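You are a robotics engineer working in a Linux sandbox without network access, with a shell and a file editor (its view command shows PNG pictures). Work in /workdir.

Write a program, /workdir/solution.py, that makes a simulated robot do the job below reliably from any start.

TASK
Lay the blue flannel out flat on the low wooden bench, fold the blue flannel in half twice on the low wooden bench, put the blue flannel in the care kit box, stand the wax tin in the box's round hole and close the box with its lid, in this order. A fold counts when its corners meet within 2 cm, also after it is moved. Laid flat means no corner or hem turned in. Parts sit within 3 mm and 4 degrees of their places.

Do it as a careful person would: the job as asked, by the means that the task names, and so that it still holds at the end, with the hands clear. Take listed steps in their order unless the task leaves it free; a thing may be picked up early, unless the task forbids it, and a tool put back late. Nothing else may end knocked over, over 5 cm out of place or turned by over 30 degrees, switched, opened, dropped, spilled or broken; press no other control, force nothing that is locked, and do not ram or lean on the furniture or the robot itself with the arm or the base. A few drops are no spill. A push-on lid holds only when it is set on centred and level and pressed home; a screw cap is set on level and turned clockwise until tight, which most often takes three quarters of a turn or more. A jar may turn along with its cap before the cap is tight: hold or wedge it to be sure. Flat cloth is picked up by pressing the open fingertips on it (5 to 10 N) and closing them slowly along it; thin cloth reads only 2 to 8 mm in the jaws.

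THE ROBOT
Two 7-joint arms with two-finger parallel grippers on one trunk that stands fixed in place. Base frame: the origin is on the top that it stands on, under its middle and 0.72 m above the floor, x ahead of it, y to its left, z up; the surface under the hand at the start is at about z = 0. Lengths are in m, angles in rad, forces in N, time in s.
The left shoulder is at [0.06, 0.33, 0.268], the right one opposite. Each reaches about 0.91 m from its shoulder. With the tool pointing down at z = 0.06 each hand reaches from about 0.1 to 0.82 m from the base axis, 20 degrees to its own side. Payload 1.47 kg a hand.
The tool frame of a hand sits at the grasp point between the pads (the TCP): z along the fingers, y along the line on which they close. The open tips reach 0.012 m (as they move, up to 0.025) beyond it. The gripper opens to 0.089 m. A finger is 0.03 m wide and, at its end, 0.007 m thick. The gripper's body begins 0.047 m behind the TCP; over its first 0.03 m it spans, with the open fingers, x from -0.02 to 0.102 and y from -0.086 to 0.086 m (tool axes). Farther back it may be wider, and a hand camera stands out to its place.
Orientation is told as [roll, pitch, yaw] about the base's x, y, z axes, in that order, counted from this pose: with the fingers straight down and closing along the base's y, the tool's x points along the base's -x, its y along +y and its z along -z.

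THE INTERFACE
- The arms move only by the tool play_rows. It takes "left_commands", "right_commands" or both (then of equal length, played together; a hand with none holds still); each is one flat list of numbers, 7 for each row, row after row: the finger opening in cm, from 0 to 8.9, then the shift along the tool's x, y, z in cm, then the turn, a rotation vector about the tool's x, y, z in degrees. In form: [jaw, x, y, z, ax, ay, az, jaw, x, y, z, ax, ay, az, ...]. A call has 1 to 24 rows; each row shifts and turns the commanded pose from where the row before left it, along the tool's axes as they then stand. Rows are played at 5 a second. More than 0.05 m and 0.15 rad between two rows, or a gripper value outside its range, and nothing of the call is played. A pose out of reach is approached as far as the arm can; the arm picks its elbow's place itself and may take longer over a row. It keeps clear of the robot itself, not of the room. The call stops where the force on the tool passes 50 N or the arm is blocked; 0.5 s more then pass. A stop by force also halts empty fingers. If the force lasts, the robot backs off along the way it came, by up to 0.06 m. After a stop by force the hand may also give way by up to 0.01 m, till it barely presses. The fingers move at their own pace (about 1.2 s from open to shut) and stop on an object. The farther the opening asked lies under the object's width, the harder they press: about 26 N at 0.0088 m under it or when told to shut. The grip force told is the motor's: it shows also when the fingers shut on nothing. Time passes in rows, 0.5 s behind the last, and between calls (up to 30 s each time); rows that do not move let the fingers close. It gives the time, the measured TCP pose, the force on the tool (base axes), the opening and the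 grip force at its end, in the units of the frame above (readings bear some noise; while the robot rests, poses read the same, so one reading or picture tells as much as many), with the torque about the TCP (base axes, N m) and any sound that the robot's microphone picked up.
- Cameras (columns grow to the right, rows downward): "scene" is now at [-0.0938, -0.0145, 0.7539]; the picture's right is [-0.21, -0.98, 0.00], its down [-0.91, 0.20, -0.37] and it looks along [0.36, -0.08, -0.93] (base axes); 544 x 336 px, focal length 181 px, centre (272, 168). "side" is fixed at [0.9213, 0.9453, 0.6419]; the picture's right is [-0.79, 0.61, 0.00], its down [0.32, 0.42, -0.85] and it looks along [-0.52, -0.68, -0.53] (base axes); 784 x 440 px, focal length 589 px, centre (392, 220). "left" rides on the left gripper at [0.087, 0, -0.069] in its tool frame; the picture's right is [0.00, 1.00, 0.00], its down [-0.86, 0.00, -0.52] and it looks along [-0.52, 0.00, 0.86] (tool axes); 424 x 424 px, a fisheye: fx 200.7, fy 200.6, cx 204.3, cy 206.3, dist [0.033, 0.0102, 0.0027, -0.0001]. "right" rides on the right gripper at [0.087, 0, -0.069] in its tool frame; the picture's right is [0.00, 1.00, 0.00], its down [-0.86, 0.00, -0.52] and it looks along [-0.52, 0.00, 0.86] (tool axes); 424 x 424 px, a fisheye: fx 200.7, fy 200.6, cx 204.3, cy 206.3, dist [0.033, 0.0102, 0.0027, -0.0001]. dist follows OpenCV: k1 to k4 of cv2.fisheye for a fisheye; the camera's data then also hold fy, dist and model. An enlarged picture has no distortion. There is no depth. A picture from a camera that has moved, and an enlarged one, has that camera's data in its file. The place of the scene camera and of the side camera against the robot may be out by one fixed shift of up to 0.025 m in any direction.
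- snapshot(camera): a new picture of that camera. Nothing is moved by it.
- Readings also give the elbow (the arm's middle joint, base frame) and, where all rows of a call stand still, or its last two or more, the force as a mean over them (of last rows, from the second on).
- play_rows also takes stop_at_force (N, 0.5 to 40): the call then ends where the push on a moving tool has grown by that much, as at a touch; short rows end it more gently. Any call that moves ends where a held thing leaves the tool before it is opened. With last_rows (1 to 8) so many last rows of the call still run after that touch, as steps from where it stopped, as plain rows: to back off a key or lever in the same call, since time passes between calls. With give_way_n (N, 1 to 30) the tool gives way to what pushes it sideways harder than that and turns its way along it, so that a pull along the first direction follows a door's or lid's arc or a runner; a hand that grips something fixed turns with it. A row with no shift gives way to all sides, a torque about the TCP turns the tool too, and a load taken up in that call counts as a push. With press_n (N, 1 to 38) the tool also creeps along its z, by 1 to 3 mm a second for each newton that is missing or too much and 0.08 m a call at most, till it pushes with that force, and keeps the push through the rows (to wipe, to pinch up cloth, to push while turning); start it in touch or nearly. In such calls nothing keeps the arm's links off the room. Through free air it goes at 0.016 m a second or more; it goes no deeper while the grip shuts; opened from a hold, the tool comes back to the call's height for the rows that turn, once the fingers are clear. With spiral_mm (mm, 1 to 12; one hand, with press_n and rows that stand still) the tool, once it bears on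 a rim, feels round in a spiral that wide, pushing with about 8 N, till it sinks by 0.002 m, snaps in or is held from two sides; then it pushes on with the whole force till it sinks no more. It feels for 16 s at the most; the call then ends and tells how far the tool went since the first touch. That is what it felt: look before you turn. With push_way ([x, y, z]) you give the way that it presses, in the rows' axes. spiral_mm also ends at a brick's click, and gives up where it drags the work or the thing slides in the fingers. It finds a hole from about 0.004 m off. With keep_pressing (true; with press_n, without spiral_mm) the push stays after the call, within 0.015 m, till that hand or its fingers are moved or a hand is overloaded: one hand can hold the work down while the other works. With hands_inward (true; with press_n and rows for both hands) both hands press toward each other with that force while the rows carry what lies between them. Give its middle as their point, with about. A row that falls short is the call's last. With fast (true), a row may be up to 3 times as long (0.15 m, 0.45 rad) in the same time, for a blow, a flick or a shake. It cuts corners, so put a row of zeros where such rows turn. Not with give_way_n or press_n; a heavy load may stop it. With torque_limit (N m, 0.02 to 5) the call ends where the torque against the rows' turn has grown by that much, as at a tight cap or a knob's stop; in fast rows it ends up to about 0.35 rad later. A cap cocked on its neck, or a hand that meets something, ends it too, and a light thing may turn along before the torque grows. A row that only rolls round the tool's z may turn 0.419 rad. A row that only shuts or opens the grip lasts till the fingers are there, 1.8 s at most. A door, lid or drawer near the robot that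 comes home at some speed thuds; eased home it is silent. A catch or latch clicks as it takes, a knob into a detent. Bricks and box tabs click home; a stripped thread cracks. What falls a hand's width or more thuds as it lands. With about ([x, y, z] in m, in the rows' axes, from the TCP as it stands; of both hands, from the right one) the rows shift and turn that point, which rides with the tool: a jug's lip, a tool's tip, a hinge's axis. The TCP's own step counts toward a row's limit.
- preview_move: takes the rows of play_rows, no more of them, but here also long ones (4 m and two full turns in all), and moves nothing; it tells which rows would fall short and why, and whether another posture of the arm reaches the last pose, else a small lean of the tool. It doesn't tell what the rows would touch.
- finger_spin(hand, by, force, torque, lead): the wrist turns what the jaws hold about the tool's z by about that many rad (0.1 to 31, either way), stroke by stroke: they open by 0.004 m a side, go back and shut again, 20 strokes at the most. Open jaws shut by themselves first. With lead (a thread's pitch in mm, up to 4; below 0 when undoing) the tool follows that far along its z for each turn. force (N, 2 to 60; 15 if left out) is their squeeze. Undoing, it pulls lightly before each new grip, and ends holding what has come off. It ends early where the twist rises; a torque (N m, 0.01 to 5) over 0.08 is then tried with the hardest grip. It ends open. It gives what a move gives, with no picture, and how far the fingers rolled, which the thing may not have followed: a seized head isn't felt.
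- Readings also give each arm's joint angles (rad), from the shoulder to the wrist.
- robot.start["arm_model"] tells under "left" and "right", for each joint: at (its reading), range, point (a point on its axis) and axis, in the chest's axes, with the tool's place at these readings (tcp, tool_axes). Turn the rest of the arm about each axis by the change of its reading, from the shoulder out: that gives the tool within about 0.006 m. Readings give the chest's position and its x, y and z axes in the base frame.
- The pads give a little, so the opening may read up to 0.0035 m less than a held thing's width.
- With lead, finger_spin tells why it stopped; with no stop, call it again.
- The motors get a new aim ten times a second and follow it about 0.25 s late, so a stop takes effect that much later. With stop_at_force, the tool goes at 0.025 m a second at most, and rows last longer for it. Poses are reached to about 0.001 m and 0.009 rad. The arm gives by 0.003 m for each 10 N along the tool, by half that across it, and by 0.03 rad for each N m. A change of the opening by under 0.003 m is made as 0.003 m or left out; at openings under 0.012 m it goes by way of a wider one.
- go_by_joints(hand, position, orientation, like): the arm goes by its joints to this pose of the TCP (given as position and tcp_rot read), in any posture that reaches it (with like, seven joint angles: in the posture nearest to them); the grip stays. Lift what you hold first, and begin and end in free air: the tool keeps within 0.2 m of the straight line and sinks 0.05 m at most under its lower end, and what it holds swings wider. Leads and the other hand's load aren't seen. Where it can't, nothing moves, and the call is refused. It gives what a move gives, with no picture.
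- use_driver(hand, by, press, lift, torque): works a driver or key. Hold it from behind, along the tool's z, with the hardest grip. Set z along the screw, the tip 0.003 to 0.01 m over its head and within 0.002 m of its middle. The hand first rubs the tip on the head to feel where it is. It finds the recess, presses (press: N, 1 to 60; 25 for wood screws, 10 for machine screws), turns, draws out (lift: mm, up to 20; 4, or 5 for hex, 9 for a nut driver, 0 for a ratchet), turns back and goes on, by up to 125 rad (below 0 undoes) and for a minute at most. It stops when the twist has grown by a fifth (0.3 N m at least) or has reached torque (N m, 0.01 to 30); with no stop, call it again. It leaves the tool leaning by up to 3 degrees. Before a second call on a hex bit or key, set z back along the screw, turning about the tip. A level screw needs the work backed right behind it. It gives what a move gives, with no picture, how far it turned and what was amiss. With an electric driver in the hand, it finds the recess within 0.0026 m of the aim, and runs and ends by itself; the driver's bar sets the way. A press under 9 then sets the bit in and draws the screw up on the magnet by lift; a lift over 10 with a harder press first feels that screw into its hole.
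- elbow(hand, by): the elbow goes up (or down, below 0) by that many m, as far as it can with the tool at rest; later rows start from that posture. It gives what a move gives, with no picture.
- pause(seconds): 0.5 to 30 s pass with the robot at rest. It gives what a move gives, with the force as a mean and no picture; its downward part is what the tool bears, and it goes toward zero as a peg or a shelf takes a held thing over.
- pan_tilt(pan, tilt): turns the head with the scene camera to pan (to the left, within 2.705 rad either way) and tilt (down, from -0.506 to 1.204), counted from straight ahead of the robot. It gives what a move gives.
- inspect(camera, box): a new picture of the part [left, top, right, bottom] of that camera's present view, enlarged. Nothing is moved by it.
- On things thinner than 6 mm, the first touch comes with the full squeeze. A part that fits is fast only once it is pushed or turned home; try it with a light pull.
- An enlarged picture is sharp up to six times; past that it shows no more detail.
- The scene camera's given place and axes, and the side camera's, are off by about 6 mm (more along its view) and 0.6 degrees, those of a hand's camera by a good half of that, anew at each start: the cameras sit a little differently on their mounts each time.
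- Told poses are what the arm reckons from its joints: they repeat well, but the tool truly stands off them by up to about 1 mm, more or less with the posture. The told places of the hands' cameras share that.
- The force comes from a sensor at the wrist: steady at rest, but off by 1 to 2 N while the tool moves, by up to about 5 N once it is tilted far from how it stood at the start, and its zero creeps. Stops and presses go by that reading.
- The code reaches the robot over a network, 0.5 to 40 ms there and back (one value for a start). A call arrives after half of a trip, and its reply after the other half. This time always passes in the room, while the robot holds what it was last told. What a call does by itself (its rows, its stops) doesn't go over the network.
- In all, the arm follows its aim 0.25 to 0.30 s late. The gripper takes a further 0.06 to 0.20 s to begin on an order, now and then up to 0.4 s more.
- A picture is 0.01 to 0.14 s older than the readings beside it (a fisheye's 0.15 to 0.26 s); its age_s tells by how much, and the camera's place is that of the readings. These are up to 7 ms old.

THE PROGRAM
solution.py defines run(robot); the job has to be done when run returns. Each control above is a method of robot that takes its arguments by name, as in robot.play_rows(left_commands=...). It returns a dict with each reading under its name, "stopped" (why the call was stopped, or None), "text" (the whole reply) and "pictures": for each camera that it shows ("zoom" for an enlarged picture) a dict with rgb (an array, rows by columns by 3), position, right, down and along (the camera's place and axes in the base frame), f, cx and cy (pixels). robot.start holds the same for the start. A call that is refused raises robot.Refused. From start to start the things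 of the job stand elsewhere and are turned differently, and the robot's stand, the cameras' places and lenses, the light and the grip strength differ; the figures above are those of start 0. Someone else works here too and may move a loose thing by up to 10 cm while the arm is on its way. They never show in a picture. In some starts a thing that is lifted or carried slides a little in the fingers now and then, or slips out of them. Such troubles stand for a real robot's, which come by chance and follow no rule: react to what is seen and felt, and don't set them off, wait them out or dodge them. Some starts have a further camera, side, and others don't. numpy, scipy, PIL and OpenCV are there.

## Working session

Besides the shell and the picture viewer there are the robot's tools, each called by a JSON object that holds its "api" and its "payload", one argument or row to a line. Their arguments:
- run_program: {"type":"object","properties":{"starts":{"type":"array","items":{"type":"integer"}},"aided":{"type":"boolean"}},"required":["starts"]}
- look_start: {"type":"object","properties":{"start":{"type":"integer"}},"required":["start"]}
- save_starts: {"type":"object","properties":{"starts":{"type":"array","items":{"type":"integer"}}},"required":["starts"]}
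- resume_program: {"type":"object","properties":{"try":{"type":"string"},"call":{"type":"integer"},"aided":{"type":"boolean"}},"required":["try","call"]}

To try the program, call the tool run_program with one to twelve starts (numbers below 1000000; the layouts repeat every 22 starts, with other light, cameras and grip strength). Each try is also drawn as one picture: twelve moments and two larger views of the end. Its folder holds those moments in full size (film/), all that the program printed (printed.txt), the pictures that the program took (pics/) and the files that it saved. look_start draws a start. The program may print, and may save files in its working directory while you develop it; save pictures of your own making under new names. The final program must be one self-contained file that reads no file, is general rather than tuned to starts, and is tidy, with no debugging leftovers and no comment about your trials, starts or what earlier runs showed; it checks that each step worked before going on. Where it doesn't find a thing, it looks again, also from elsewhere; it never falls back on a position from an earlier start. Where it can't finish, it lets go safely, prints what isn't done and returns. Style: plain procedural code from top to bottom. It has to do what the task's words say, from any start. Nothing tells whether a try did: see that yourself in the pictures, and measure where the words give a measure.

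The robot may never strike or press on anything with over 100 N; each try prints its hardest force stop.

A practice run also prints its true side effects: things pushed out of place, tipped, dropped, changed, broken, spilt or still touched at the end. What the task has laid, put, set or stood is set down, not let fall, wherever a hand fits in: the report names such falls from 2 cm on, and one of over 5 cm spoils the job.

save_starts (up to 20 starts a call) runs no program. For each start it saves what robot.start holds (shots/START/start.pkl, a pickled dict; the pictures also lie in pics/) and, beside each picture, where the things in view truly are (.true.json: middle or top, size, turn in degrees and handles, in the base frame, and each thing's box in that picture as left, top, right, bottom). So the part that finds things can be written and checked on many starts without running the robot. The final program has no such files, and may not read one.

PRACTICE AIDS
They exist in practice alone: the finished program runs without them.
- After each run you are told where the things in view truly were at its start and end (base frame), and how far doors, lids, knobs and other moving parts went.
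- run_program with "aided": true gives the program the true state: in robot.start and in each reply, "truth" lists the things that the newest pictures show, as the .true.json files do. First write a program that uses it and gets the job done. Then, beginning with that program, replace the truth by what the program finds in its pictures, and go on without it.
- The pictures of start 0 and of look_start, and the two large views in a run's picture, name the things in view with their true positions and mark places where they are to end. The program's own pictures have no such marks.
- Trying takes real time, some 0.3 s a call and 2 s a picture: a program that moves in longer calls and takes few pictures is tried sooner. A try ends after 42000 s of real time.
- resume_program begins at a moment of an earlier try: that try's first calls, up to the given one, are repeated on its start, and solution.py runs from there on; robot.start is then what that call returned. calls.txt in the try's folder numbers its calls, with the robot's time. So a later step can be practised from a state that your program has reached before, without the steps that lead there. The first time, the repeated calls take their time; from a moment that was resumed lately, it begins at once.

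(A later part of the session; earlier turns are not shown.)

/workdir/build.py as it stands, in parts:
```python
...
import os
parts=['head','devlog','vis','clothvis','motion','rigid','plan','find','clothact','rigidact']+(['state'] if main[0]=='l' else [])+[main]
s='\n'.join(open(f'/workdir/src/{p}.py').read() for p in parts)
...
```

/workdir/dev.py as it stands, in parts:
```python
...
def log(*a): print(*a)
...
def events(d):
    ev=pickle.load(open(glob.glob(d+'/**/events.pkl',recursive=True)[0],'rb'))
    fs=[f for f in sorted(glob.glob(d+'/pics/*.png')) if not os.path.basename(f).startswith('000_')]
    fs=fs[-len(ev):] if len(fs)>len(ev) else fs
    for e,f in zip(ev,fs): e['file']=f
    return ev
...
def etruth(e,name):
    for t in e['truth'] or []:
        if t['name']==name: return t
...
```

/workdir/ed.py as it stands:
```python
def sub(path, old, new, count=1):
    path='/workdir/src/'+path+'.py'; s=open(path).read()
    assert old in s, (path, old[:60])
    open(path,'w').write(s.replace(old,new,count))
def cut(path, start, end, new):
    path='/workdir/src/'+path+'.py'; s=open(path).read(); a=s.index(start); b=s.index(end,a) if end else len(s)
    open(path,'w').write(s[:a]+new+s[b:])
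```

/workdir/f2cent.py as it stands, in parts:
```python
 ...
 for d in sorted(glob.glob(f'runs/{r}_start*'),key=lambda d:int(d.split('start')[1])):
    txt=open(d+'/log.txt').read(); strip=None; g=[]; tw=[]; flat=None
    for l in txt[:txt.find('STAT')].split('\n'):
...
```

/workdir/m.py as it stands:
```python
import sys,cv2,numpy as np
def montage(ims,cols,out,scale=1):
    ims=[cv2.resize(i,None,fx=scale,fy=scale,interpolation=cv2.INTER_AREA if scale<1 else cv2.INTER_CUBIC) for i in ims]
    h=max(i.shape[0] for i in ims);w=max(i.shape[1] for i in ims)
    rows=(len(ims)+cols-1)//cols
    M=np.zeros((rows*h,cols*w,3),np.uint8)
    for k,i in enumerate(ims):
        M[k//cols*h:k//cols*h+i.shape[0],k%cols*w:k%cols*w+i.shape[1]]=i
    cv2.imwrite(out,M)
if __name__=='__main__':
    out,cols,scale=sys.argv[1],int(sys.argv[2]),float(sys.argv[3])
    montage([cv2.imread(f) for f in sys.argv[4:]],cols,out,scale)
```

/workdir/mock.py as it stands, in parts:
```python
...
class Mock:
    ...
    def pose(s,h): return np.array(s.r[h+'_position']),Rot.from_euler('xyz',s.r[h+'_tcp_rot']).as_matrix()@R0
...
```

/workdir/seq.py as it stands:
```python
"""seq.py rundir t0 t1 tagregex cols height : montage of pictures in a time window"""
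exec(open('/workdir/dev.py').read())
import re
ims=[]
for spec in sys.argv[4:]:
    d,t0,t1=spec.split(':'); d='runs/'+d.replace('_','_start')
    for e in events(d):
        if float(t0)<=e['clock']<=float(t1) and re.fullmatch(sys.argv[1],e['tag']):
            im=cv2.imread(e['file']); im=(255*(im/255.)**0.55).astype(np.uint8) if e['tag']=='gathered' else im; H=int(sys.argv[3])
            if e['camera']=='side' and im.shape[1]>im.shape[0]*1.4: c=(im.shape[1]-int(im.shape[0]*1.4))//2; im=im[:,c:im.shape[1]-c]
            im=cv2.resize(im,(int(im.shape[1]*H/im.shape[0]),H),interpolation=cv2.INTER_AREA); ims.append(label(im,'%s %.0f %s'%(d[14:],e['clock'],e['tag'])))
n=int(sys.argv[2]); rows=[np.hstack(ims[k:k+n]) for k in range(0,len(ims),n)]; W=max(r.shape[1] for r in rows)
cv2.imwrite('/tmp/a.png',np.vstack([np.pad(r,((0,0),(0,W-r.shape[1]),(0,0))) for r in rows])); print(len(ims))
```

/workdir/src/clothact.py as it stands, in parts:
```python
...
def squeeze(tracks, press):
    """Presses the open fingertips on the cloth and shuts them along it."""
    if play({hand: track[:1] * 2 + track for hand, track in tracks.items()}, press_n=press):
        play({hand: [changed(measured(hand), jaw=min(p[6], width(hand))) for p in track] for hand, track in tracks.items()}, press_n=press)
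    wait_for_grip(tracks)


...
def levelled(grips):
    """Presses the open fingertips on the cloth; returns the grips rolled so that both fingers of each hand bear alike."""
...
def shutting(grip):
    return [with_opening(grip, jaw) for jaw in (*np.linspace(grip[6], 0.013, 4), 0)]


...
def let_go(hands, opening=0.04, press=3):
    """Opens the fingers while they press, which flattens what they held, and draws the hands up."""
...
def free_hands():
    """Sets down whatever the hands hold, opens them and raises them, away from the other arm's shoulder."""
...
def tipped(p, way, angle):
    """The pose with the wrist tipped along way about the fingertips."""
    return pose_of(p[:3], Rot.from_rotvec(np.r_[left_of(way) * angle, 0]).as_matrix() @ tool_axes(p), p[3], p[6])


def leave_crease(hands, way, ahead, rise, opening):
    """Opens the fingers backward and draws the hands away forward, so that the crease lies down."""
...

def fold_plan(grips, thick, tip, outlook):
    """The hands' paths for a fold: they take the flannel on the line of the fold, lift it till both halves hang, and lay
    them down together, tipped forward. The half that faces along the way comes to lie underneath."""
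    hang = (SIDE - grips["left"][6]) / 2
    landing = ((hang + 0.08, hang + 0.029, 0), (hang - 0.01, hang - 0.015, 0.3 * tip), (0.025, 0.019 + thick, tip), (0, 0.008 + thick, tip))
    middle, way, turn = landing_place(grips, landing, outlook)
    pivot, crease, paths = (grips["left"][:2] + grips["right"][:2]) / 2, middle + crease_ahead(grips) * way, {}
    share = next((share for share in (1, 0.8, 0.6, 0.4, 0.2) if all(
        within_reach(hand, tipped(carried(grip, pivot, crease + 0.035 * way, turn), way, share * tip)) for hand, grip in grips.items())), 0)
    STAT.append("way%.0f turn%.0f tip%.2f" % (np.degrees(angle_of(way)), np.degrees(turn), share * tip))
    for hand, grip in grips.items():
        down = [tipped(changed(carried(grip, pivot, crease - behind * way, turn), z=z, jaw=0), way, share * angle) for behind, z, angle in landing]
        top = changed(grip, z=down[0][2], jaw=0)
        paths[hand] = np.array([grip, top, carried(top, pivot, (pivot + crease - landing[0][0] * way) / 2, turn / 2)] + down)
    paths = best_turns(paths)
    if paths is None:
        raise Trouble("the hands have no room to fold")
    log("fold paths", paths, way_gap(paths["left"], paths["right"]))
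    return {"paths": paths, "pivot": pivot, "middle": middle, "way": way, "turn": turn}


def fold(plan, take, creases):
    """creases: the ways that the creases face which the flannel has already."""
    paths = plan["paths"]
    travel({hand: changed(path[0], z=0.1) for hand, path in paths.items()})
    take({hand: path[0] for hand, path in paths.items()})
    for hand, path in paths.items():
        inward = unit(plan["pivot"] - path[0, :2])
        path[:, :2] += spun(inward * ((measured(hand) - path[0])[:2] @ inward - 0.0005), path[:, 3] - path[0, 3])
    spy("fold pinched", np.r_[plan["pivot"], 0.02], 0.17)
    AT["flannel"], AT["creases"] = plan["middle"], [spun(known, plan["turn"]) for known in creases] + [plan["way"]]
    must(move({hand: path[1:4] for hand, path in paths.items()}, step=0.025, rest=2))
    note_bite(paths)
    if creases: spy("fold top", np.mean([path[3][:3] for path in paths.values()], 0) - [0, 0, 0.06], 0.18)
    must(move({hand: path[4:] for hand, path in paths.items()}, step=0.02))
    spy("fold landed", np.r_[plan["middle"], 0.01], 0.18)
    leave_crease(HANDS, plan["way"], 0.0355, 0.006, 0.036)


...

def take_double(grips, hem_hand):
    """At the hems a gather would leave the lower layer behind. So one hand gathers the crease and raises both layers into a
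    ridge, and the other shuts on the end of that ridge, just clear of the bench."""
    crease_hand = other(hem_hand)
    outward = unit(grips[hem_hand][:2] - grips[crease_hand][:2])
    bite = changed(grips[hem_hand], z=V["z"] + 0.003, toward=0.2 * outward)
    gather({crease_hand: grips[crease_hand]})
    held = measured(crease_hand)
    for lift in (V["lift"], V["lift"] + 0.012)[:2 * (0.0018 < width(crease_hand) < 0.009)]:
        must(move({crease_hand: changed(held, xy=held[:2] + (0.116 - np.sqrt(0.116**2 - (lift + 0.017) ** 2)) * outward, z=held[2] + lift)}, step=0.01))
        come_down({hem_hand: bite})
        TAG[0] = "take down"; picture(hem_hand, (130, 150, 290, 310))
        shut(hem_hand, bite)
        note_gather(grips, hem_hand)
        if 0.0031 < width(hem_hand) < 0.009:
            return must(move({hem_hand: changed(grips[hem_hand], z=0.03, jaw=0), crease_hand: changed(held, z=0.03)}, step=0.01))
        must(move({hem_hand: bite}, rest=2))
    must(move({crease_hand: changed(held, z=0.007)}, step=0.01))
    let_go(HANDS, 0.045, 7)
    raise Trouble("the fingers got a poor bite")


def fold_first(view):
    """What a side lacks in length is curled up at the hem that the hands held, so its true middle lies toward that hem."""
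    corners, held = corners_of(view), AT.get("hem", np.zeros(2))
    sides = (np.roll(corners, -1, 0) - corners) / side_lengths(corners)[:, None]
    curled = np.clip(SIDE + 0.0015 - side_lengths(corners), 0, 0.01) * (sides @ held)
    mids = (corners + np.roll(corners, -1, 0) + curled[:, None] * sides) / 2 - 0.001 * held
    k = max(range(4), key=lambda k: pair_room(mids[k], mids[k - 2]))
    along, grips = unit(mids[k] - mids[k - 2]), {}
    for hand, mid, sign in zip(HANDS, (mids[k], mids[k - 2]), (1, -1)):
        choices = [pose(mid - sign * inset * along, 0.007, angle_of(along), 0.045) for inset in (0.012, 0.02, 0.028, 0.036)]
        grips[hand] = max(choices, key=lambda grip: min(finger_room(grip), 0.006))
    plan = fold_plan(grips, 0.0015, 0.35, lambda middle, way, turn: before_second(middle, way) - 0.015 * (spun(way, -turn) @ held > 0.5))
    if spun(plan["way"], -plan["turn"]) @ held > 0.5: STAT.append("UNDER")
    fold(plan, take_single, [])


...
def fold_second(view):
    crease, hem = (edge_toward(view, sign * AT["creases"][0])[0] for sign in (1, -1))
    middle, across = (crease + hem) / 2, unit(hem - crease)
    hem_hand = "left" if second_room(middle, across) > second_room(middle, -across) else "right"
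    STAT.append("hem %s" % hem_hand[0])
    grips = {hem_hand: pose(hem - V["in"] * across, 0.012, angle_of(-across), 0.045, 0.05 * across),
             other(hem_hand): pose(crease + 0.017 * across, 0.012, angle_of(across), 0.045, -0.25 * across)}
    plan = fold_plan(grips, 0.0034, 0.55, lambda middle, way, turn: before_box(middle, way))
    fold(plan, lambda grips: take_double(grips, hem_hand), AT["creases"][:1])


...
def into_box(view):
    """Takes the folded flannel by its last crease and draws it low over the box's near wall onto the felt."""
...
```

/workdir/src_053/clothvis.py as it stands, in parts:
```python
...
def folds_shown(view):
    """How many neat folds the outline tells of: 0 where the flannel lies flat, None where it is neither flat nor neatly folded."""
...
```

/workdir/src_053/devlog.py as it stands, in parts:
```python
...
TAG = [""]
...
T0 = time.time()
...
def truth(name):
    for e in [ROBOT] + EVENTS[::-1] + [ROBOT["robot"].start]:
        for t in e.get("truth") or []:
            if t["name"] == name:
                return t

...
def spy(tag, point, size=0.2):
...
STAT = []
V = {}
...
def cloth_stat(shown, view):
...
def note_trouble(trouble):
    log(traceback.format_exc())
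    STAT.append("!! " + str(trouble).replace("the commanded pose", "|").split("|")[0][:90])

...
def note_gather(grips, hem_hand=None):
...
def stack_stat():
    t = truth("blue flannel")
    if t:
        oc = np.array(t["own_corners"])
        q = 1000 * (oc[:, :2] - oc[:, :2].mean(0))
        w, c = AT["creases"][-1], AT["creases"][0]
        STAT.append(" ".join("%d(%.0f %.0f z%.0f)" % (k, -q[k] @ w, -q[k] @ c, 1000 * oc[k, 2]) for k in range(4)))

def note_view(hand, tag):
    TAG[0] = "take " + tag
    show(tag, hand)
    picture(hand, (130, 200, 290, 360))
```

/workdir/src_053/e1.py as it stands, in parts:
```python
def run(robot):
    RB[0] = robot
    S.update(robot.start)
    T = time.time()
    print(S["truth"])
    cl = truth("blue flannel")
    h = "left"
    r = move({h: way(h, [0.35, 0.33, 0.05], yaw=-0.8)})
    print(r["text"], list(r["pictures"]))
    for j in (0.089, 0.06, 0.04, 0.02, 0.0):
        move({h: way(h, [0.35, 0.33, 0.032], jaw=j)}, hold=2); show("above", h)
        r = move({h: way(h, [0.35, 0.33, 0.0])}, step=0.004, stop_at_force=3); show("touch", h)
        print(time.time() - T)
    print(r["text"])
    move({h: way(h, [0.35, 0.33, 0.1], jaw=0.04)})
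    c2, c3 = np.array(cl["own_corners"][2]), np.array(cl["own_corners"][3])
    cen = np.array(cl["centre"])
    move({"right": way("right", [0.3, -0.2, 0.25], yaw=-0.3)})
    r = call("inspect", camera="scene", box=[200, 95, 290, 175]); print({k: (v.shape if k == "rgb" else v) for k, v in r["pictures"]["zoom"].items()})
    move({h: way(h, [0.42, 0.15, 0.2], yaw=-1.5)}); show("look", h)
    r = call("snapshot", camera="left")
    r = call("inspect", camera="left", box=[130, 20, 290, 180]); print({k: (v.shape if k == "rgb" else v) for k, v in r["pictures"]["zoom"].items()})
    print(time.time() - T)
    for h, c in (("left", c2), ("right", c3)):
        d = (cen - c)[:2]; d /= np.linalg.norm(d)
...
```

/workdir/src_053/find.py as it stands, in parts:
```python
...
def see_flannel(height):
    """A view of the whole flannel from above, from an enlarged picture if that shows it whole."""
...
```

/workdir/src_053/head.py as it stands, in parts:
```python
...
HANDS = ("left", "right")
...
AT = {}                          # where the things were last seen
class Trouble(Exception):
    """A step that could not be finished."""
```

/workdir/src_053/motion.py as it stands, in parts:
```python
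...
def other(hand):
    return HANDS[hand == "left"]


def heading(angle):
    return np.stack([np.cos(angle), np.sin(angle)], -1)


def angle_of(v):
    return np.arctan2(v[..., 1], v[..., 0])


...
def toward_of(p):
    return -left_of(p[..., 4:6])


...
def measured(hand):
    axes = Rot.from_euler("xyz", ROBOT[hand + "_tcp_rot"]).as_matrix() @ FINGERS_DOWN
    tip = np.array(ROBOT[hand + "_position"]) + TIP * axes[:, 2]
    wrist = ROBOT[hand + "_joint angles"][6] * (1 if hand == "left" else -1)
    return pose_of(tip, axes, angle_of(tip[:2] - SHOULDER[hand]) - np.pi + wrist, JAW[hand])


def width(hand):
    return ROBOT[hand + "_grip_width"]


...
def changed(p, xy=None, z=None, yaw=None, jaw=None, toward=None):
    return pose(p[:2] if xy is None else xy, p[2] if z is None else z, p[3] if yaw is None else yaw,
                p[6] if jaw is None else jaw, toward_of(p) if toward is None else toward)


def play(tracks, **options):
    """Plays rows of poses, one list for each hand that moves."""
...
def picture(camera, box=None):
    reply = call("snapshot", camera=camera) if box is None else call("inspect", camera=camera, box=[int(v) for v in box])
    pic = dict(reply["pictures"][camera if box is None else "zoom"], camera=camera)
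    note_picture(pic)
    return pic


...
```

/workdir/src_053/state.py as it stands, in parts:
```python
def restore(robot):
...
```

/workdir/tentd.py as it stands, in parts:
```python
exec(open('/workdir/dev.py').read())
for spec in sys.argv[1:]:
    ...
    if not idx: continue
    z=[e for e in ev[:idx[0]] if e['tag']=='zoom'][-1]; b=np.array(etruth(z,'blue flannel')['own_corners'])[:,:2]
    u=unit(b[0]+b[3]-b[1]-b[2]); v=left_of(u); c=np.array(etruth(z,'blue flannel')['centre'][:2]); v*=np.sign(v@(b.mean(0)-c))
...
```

View /tmp/a.png

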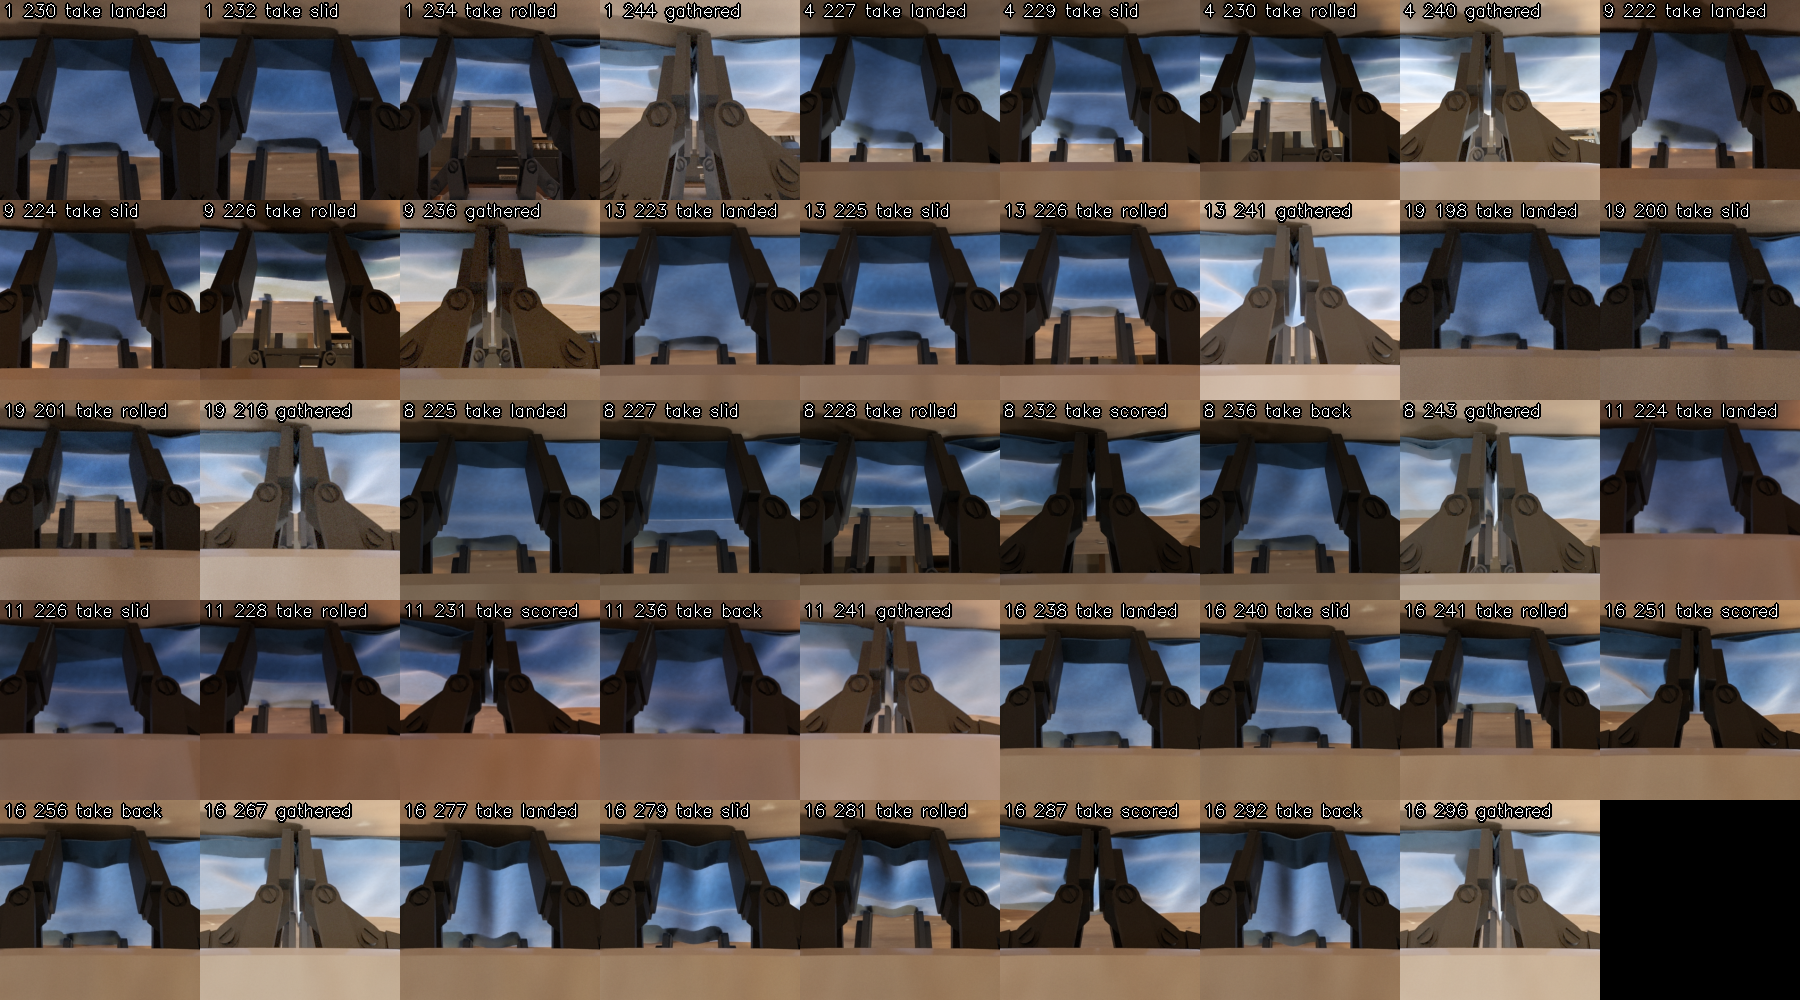

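```bash
cd /workdir && cat > shearq.py <<'EOF'
exec(open('/workdir/dev.py').read())
import re
for d in sorted(glob.glob('runs/0[45]*_start*'),key=lambda d:(d[5:8],int(d.split('start')[1]))):
    if d[5:8] not in sys.argv[1:] or not os.path.exists(d+'/events.pkl'): continue
    ev=events(d); txt=open(d+'/log.txt').read()
    lands=[(float(m[1]),float(m[2])) for m in re.finditer(r'\[\s*([\d.]+)\s+\d+\] landing \[.*?\] way (-?\d+)',txt)]
    for i,e in enumerate(ev):
        if e['tag']!='fold landed': continue
        t=etruth(e,'blue flannel'); q=np.array(t['own_corners'])
        if np.linalg.norm(q[:,None]-q[None],axis=-1).max()>0.05: continue
        w=heading(np.radians([a for c,a in lands if c<e['clock']][-1]))
        z=[x for x in ev[i+1:] if x['tag']=='zoom'][:1]
        if not z: continue
        t2=etruth(z[0],'blue flannel'); q2=np.array(t2['own_corners'])
        hand=np.mean([e['pose'][h][:2] for h in HANDS],0)
        top=[x for x in ev[:i] if x['tag']=='fold top' and x['clock']>e['clock']-8]
        hz=np.round(1000*(np.mean([top[-1]['pose'][h][2] for h in HANDS])-np.array(etruth(top[-1],'blue flannel')['own_corners'])[:,2])).astype(int) if top else ''
        a=1000*(hand-q[:,:2])@w; b=1000*(hand-q2[:,:2])@w
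        print(d[5:].replace('start',''),'hang',hz,'landed',np.round(a).astype(int),'z',np.round(1000*q[:,2]).astype(int),'moved',np.round(b-a).astype(int),'top',round(1000*t2['top_z']),'tip',round(np.mean([toward_of(e['pose'][h])@w for h in HANDS]),2), 'shear %.0f nest %.0f'%(b[3]-b[2],(b[0]+b[1]-b[2]-b[3])/2))
EOF
python3 shearq.py 043 044 046 047 048 052 053
```

```text
043_4 hang [134 132 132 125] landed [135 131 119 130] z [ 1  1  1 11] moved [1 1 1 2] top 15 tip 0.54 shear 12 nest 8
043_8 hang [141 141 131 128] landed [144 142 123 133] z [1 1 1 9] moved [0 1 1 0] top 25 tip 0.55 shear 9 nest 15
043_10 hang [131 134 130 129] landed [131 132 119 133] z [ 3  1  2 10] moved [2 2 1 1] top 15 tip 0.55 shear 15 nest 7
043_13 hang [137 135 133 127] landed [136 134 123 130] z [2 2 1 9] moved [0 0 0 0] top 19 tip 0.54 shear 7 nest 8
043_15 hang [135 131 133 124] landed [134 133 125 131] z [ 3  2  1 10] moved [1 1 1 1] top 17 tip 0.55 shear 7 nest 6
043_19 hang [134 131 132 123] landed [135 131 123 129] z [ 3  2  1 11] moved [ 0 -1  0  0] top 20 tip 0.54 shear 6 nest 7
043_20 hang [137 136 131 121] landed [140 139 127 127] z [ 3  1  1 13] moved [2 1 1 1] top 21 tip 0.55 shear 0 nest 13
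044_3 hang [133 125 133 134] landed [131 114 128 133] z [3 2 2 1] moved [1 0 0 1] top 23 tip 0.54 shear 6 nest -8
044_10 hang [134 131 133 130] landed [137 132 122 134] z [3 2 2 9] moved [0 1 0 1] top 26 tip 0.54 shear 13 nest 6
044_13 hang [135 134 134 131] landed [136 131 124 133] z [4 2 1 8] moved [1 1 1 1] top 21 tip 0.54 shear 9 nest 5
044_16 hang [134 134 131 127] landed [136 133 118 133] z [2 1 1 6] moved [1 1 1 1] top 16 tip 0.54 shear 16 nest 9
044_20 hang [137 135 134 130] landed [136 133 125 132] z [2 1 1 9] moved [1 0 0 1] top 21 tip 0.54 shear 8 nest 6
044_21 hang [134 129 137 134] landed [135 119 136 137] z [10  1  3  4] moved [1 1 0 1] top 21 tip 0.54 shear 2 nest -9
046_0 hang [122 146 133 116] landed [121 148 123 118] z [1 1 1 5] moved [1 1 1 3] top 18 tip 0.55 shear -3 nest 14
046_7 hang [137 136 135 129] landed [137 133 126 133] z [3 2 1 8] moved [0 0 0 0] top 16 tip 0.54 shear 6 nest 5
046_11 hang [133 132 131 108] landed [133 132 119 115] z [1 1 2 4] moved [2 1 1 2] top 27 tip 0.54 shear -3 nest 15
046_11 hang [136 137 116 127] landed [134 135 115 119] z [3 4 1 1] moved [1 2 4 1] top 26 tip 0.54 shear 1 nest 16
046_12 hang [116 130 114 109] landed [114 128 105 111] z [3 2 2 6] moved [1 0 0 1] top 19 tip 0.54 shear 7 nest 13
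046_14 hang [135 134 119 128] landed [136 132 109 133] z [1 1 9 7] moved [0 0 0 1] top 22 tip 0.54 shear 25 nest 13
046_14 hang [134 132 117 128] landed [129 131 115 114] z [1 4 6 1] moved [1 1 2 1] top 21 tip 0.54 shear -2 nest 15
046_15 hang [134 131 132 118] landed [134 132 122 118] z [1 1 1 4] moved [1 1 1 2] top 23 tip 0.54 shear -3 nest 13
046_17 hang [117 129 125 111] landed [113 122 106 115] z [1 2 1 4] moved [1 0 1 1] top 20 tip 0.54 shear 9 nest 7
046_22 hang [112 134 117 109] landed [113 135 108 112] z [2 1 1 7] moved [0 0 0 2] top 21 tip 0.54 shear 6 nest 13
046_22 hang [125 122 135 125] landed [120 114 124 113] z [18 12  1  6] moved [1 1 0 1] top 27 tip 0.54 shear -10 nest -1
046_23 hang [114 145 129 108] landed [117 146 118 113] z [1 1 2 5] moved [3 2 2 4] top 16 tip 0.54 shear -3 nest 16
047_8 hang  landed [136 134 126 130] z [1 2 1 9] moved [0 0 0 1] top 16 tip 0.54 shear 5 nest 6
047_16 hang  landed [134 133 111 129] z [1 1 1 7] moved [0 1 0 0] top 28 tip 0.54 shear 18 nest 14
048_1 hang  landed [133 130 111 120] z [2 1 1 6] moved [1 0 0 3] top 28 tip 0.54 shear 12 nest 15
048_4 hang  landed [132 127 108 127] z [ 1  2  1 13] moved [0 1 0 2] top 23 tip 0.54 shear 21 nest 11
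048_8 hang  landed [131 129 120 120] z [2 2 1 9] moved [1 1 1 2] top 26 tip 0.54 shear 1 nest 9
048_9 hang  landed [136 133 121 127] z [2 1 1 6] moved [4 3 3 5] top 21 tip 0.53 shear 9 nest 10
048_11 hang  landed [133 125 118 114] z [3 2 1 3] moved [1 1 0 1] top 35 tip 0.54 shear -3 nest 14
048_13 hang  landed [138 133 123 131] z [3 2 1 7] moved [1 1 0 1] top 19 tip 0.53 shear 10 nest 9
048_16 hang  landed [136 131 115 132] z [2 1 2 6] moved [0 0 0 0] top 15 tip 0.54 shear 17 nest 10
048_19 hang  landed [135 133 118 128] z [ 2  1  2 10] moved [1 0 1 1] top 23 tip 0.53 shear 10 nest 11
052_13 hang [137 136 135 127] landed [137 134 126 129] z [3 2 1 8] moved [2 2 1 2] top 17 tip 0.55 shear 4 nest 8
053_26 hang [135 131 119 125] landed [130 129 107 118] z [1 1 1 7] moved [1 1 1 1] top 26 tip 0.55 shear 12 nest 17
053_29 hang [135 133 115 112] landed [135 132 106 115] z [2 1 6 7] moved [0 0 0 1] top 31 tip 0.54 shear 10 nest 23
053_30 hang [122 133 108 106] landed [114 130  93 105] z [ 2  5  4 17] moved [3 2 4 3] top 24 tip 0.54 shear 11 nest 22
053_31 hang [138 138 132 130] landed [139 137 125 133] z [2 1 1 7] moved [1 2 2 1] top 22 tip 0.55 shear 7 nest 9
053_32 hang [132 133 111 112] landed [130 130 102 112] z [2 1 7 8] moved [1 1 0 1] top 29 tip 0.54 shear 11 nest 24
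053_33 hang [135 133 115 112] landed [135 132 103 115] z [2 1 1 5] moved [1 0 1 2] top 30 tip 0.54 shear 12 nest 23
053_34 hang [136 134 118 125] landed [134 132 110 129] z [2 1 5 7] moved [1 0 1 1] top 25 tip 0.54 shear 19 nest 13
053_35 hang [137 137 132 131] landed [135 135 120 130] z [2 1 1 7] moved [1 1 1 1] top 16 tip 0.54 shear 10 nest 9
053_36 hang [135 134 114 127] landed [133 132  93 126] z [1 1 3 6] moved [0 1 0 2] top 25 tip 0.55 shear 36 nest 23
053_37 hang [135 135 113 127] landed [136 135 113 131] z [2 1 6 8] moved [0 0 0 0] top 22 tip 0.54 shear 17 nest 13
```

```bash
cd /workdir && python3 seq.py 'fold landed' 4 330 053_35:240:260 053_31:240:260 053_36:230:247 053_34:270:288 043_10:190:300 043_4:190:300 044_16:190:300 044_10:190:300 048_16:290:313 048_4:240:260 047_16:200:300 043_13:190:300
```

```text
15
```

View /tmp/a.png

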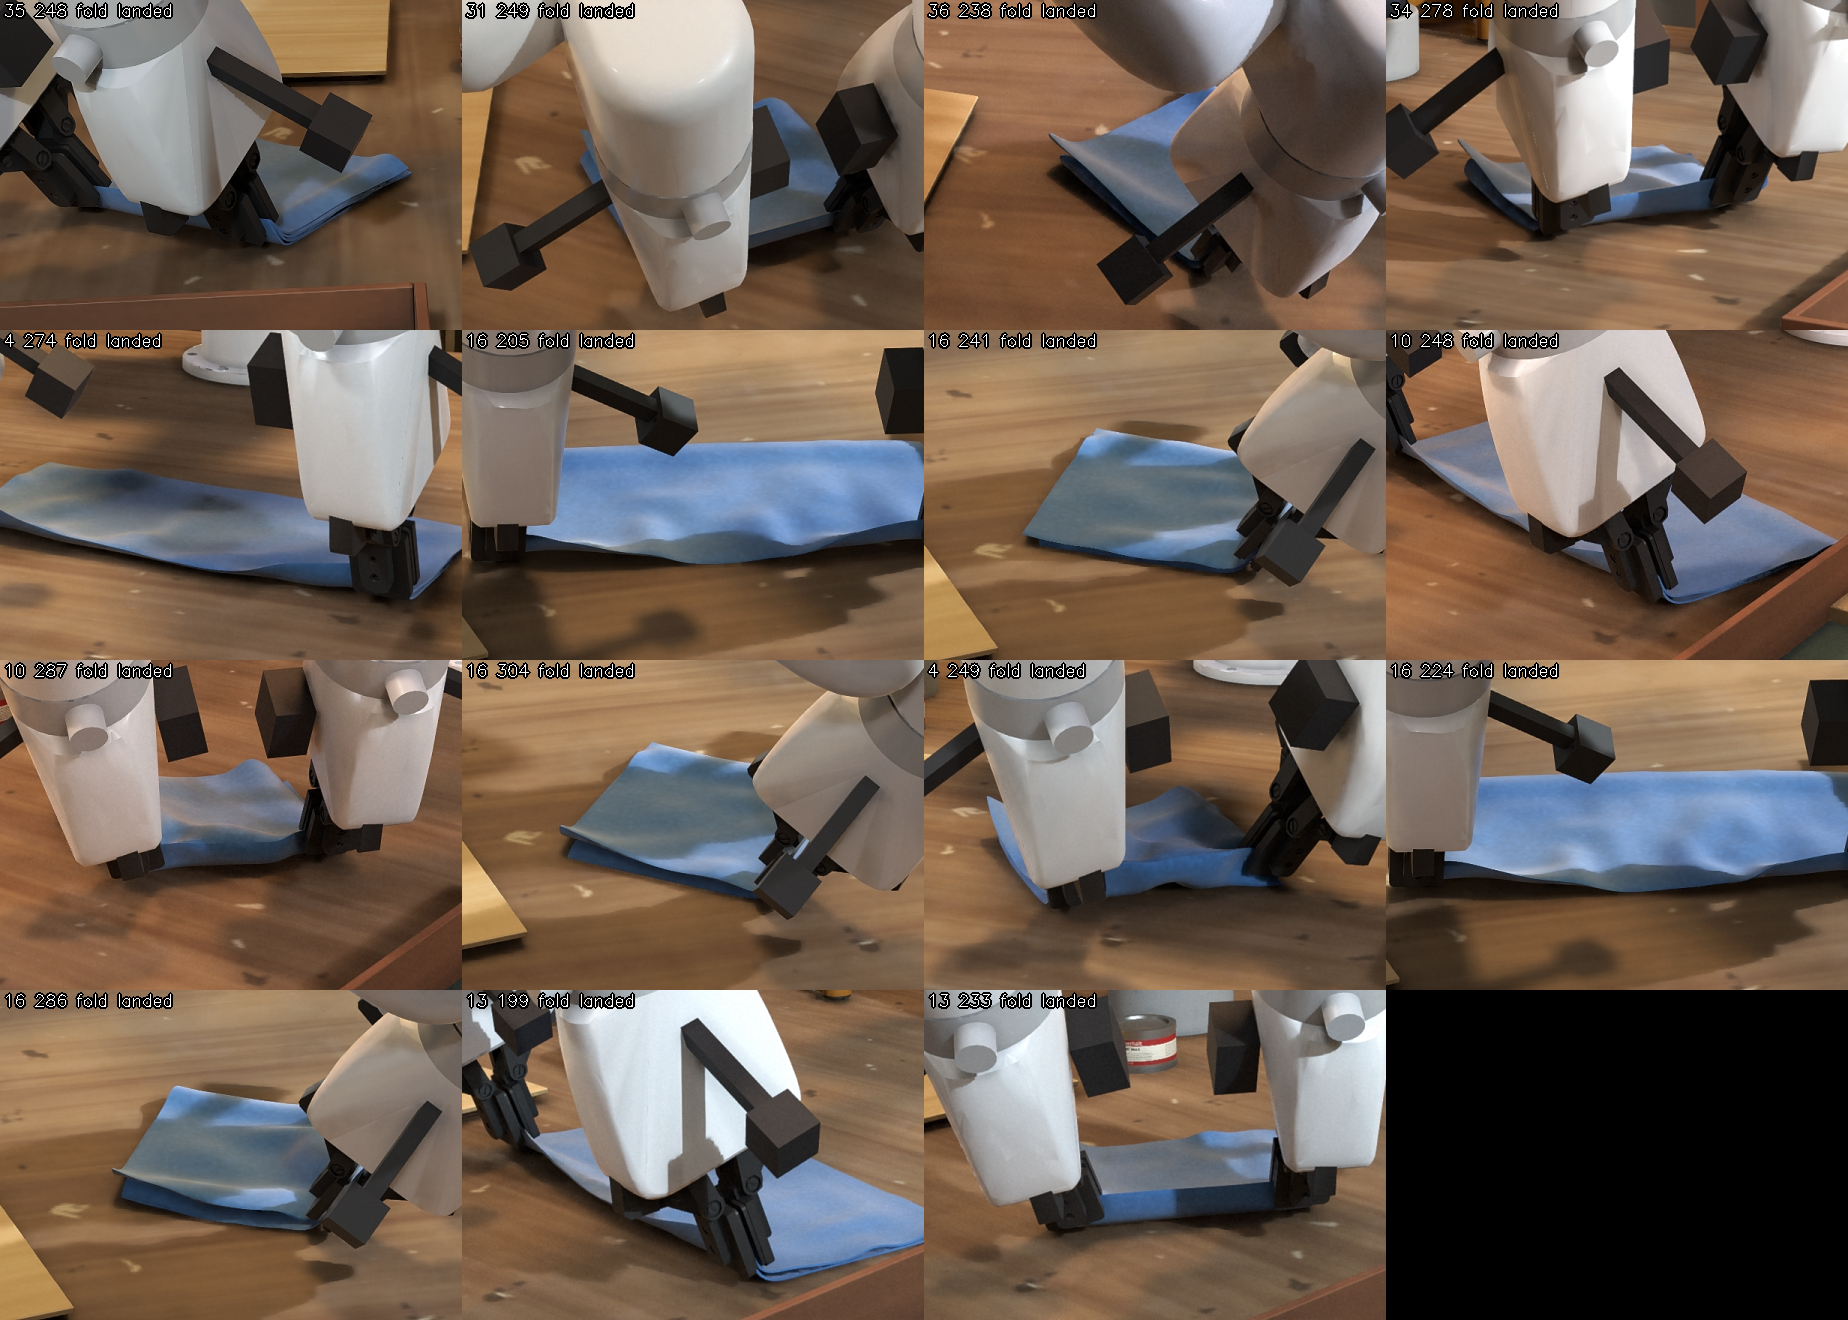

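```bash
cd /workdir && PYTHONPATH=. python3 - <<'EOF'
from ed import *
cut('clothact','def take_double(grips, hem_hand):','def fold_first(view):','''def take_double(grips, hem_hand):
    """Gathers both layers. At the hems the lower one would stay behind, so the hand is rolled outward there till the edges
    of its fingertips bear on the very edge of both."""
    crease_hand, inward = other(hem_hand), heading(grips[hem_hand][3])
    for least in (0.0033, 0.0033, 0.0026):
        level = levelled({**grips, hem_hand: changed(grips[hem_hand], xy=grips[hem_hand][:2] - V["drag"] * inward, z=0.008, toward=(0, 0))})
        start, holding = (changed(level[hand], z=measured(hand)[2]) for hand in (hem_hand, crease_hand))
        slid = changed(start, xy=grips[hem_hand][:2])
        if V["drag"]:
            play({hem_hand: [start] * 2 + list(np.linspace(start, slid, 6)), crease_hand: [holding] * 8}, press_n=3)
        rolled = changed(tipped(slid, -inward, V["roll"]), z=slid[2] + 0.015 * V["roll"] - 0.001)
        play({hem_hand: list(np.linspace(slid, rolled, 4)), crease_hand: [holding] * 4}, press_n=3)
        note_view(hem_hand, "rolled")
        rolled, holding = changed(rolled, z=measured(hem_hand)[2] + 0.001), changed(holding, z=measured(crease_hand)[2] + 0.001)
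        squeeze({hem_hand: shutting(rolled), crease_hand: shutting(holding)}, 8)
        note_gather(grips, hem_hand)
        if least < width(hem_hand) < 0.009 and 0.0018 < width(crease_hand) < 0.009:
            return
        let_go(HANDS, 0.045, 7)
    raise Trouble("the fingers got a poor bite")


''')
sub('clothact','''pose(hem - V["in"] * across, 0.012, angle_of(-across), 0.045, 0.05 * across),''','''pose(hem - (V["in"] + V["drag"]) * across, 0.012, angle_of(-across), 0.045, V["roll"] * across),''')
sub('clothact','''def fold_plan(grips, thick, tip, outlook):''','''def fold_plan(grips, low, tip, outlook):''')
sub('clothact','''(0.025, 0.019 + thick, tip), (0, 0.008 + thick, tip))''','''(0.02 + 0.5 * low, low + 0.011, tip), (0.5 * low - 0.005, low, tip))''')
sub('clothact','fold_plan(grips, 0.0015, 0.35,','fold_plan(grips, 0.0095, 0.35,')
sub('clothact','fold_plan(grips, 0.0034, 0.55,','fold_plan(grips, V["low"], V["tip"],')
sub('clothact','''    if creases: spy("fold top", np.mean([path[3][:3] for path in paths.values()], 0) - [0, 0, 0.06], 0.18)
''','''    if creases: note_profile("fold top", np.mean([path[3][:3] for path in paths.values()], 0) - [0, 0, 0.06])
''')
sub('clothact','''    spy("fold landed", np.r_[plan["middle"], 0.01], 0.18)
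    leave_crease(HANDS, plan["way"], 0.0355, 0.006, 0.036)
''','''    if creases: note_profile("fold landed", np.r_[plan["middle"], 0.01])
    low = paths["left"][-1, 2]
    leave_crease(HANDS, plan["way"], 0.031 + 0.5 * low, min(0.017 - low, 0.006), 0.036)
    if creases: spy("fold left", np.r_[plan["middle"], 0.01], 0.15)
''')
sub('clothact','''    STAT.append("hem %s" % hem_hand[0])
''','''    STAT.append("hem %s" % hem_hand[0]); V["hem hand"] = hem_hand
''')
open('src/devlog.py','a').write('''
def note_profile(tag, point):
    TAG[0] = tag + " hand"
    picture(V["hem hand"], (90, 110, 330, 350))
    t = truth("blue flannel")
    if t:
        oc, hand = np.array(t["own_corners"]), (measured("left") + measured("right")) / 2
        STAT.append("\\n    %s %s" % (tag[5:], np.round(1000 * (hand[2] - oc[:, 2] if tag == "fold top" else (hand[:2] - oc[:, :2]) @ AT["creases"][-1])).astype(int)))
    spy(tag, point, 0.17)
''')
open('src/l7.py','w').write('''
def run(robot):
    restore(robot)
    V.update({"in": 0.010, "drag": 0, "roll": 0.15, "low": 0.03, "tip": 0.55, "draw": 0.007, "box": 0})
    V.update(XVAR)
    try:
        view = see_flannel(0.33)
        fold_second(view)
        view = see_flannel(0.26); cloth_stat(folds_shown(view), view); stack_stat()
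        if V["box"]:
            into_box(view)
            view = see_flannel(0.26); cloth_stat(folds_shown(view), view); stack_stat()
    except Trouble as e:
        note_trouble(e); free_hands()
    log("STAT", *STAT)
    print(*STAT, "real", round(time.time() - T0))
''')
EOF
python3 build.py l7 && python3 mock.py 13 | tail -5
```

```text
 30s s2 a0.25 [148 148 150 150] o0.99 z10: 0(-74 75 z0) 1(74 75 z0) 2(74 -75 z0) 3(-74 -75 z0) real 3
13 hem l way13 turn-22 tip0.55 l4.0/r4.0 sym-149,-149,147,147 l4.0/r4.0 
    top [154 154 154 154] 
    landed [-118  -61  212  156] 
 30s s2 a0.25 [148 148 150 150] o0.99 z10: 0(-74 75 z0) 1(74 75 z0) 2(74 -75 z0) 3(-74 -75 z0)
```

{"api": "resume_program", "payload": {
  "try": "048_start13",
  "call": 145,
  "aided": true
}}

```text
start 13: the program ran to its end; ended at 253 s after 31 calls; force stops 0; side effects: none; picture: runs/054_start13/film.png
truly, at the start (base frame, m): blue flannel middle [0.359, 0.099, 0.017], its own corners [[0.329, 0.005, 0.008], [0.42, 0.082, 0.002], [0.388, 0.195, 0.003], [0.251, 0.062, 0.002]], 28% lying open; low wooden bench top [0.297, 0.17, 0.0], turned 45.0 degrees; care kit box inside top [0.711, 0.23, 0.005], turned 45.0 degrees; red wax tin middle [0.126, -0.011, 0.016], turned 74.0 degrees; maple box lid middle [0.22, -0.223, 0.018], turned 43.0 degrees
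truly, at the end (base frame, m): blue flannel middle [0.391, 0.039, 0.004], its own corners [[0.301, 0.091, 0.003], [0.307, 0.085, 0.002], [0.315, 0.093, 0.001], [0.306, 0.09, 0.008]], 27% lying open; low wooden bench top [0.297, 0.17, 0.0], turned 45.0 degrees; care kit box inside top [0.711, 0.23, 0.005], turned 45.0 degrees; red wax tin middle [0.126, -0.011, 0.016], turned 74.0 degrees; maple box lid middle [0.22, -0.223, 0.018], turned 43.0 degrees; care kit box middle [0.686, 0.254, 0.022], turned 45.0 degrees
hem l way13 turn-22 tip0.55 l4.4/r3.6 sym132,-131,-133,128 l4.4/r3.2 
    top [135 133 133 126] 
    landed [131 126 117 126] 
 252s s2 a0.27 [14] o0.27 z17: 0(6 3 z3) 1(1 -5 z2) 2(-8 1 z1) 3(1 1 z8) real 500
```

```bash
cd /workdir; python3 seq.py 'take.*|gathered|fold.*|zoom' 5 300 054_13:212:290
```

```text
9
```

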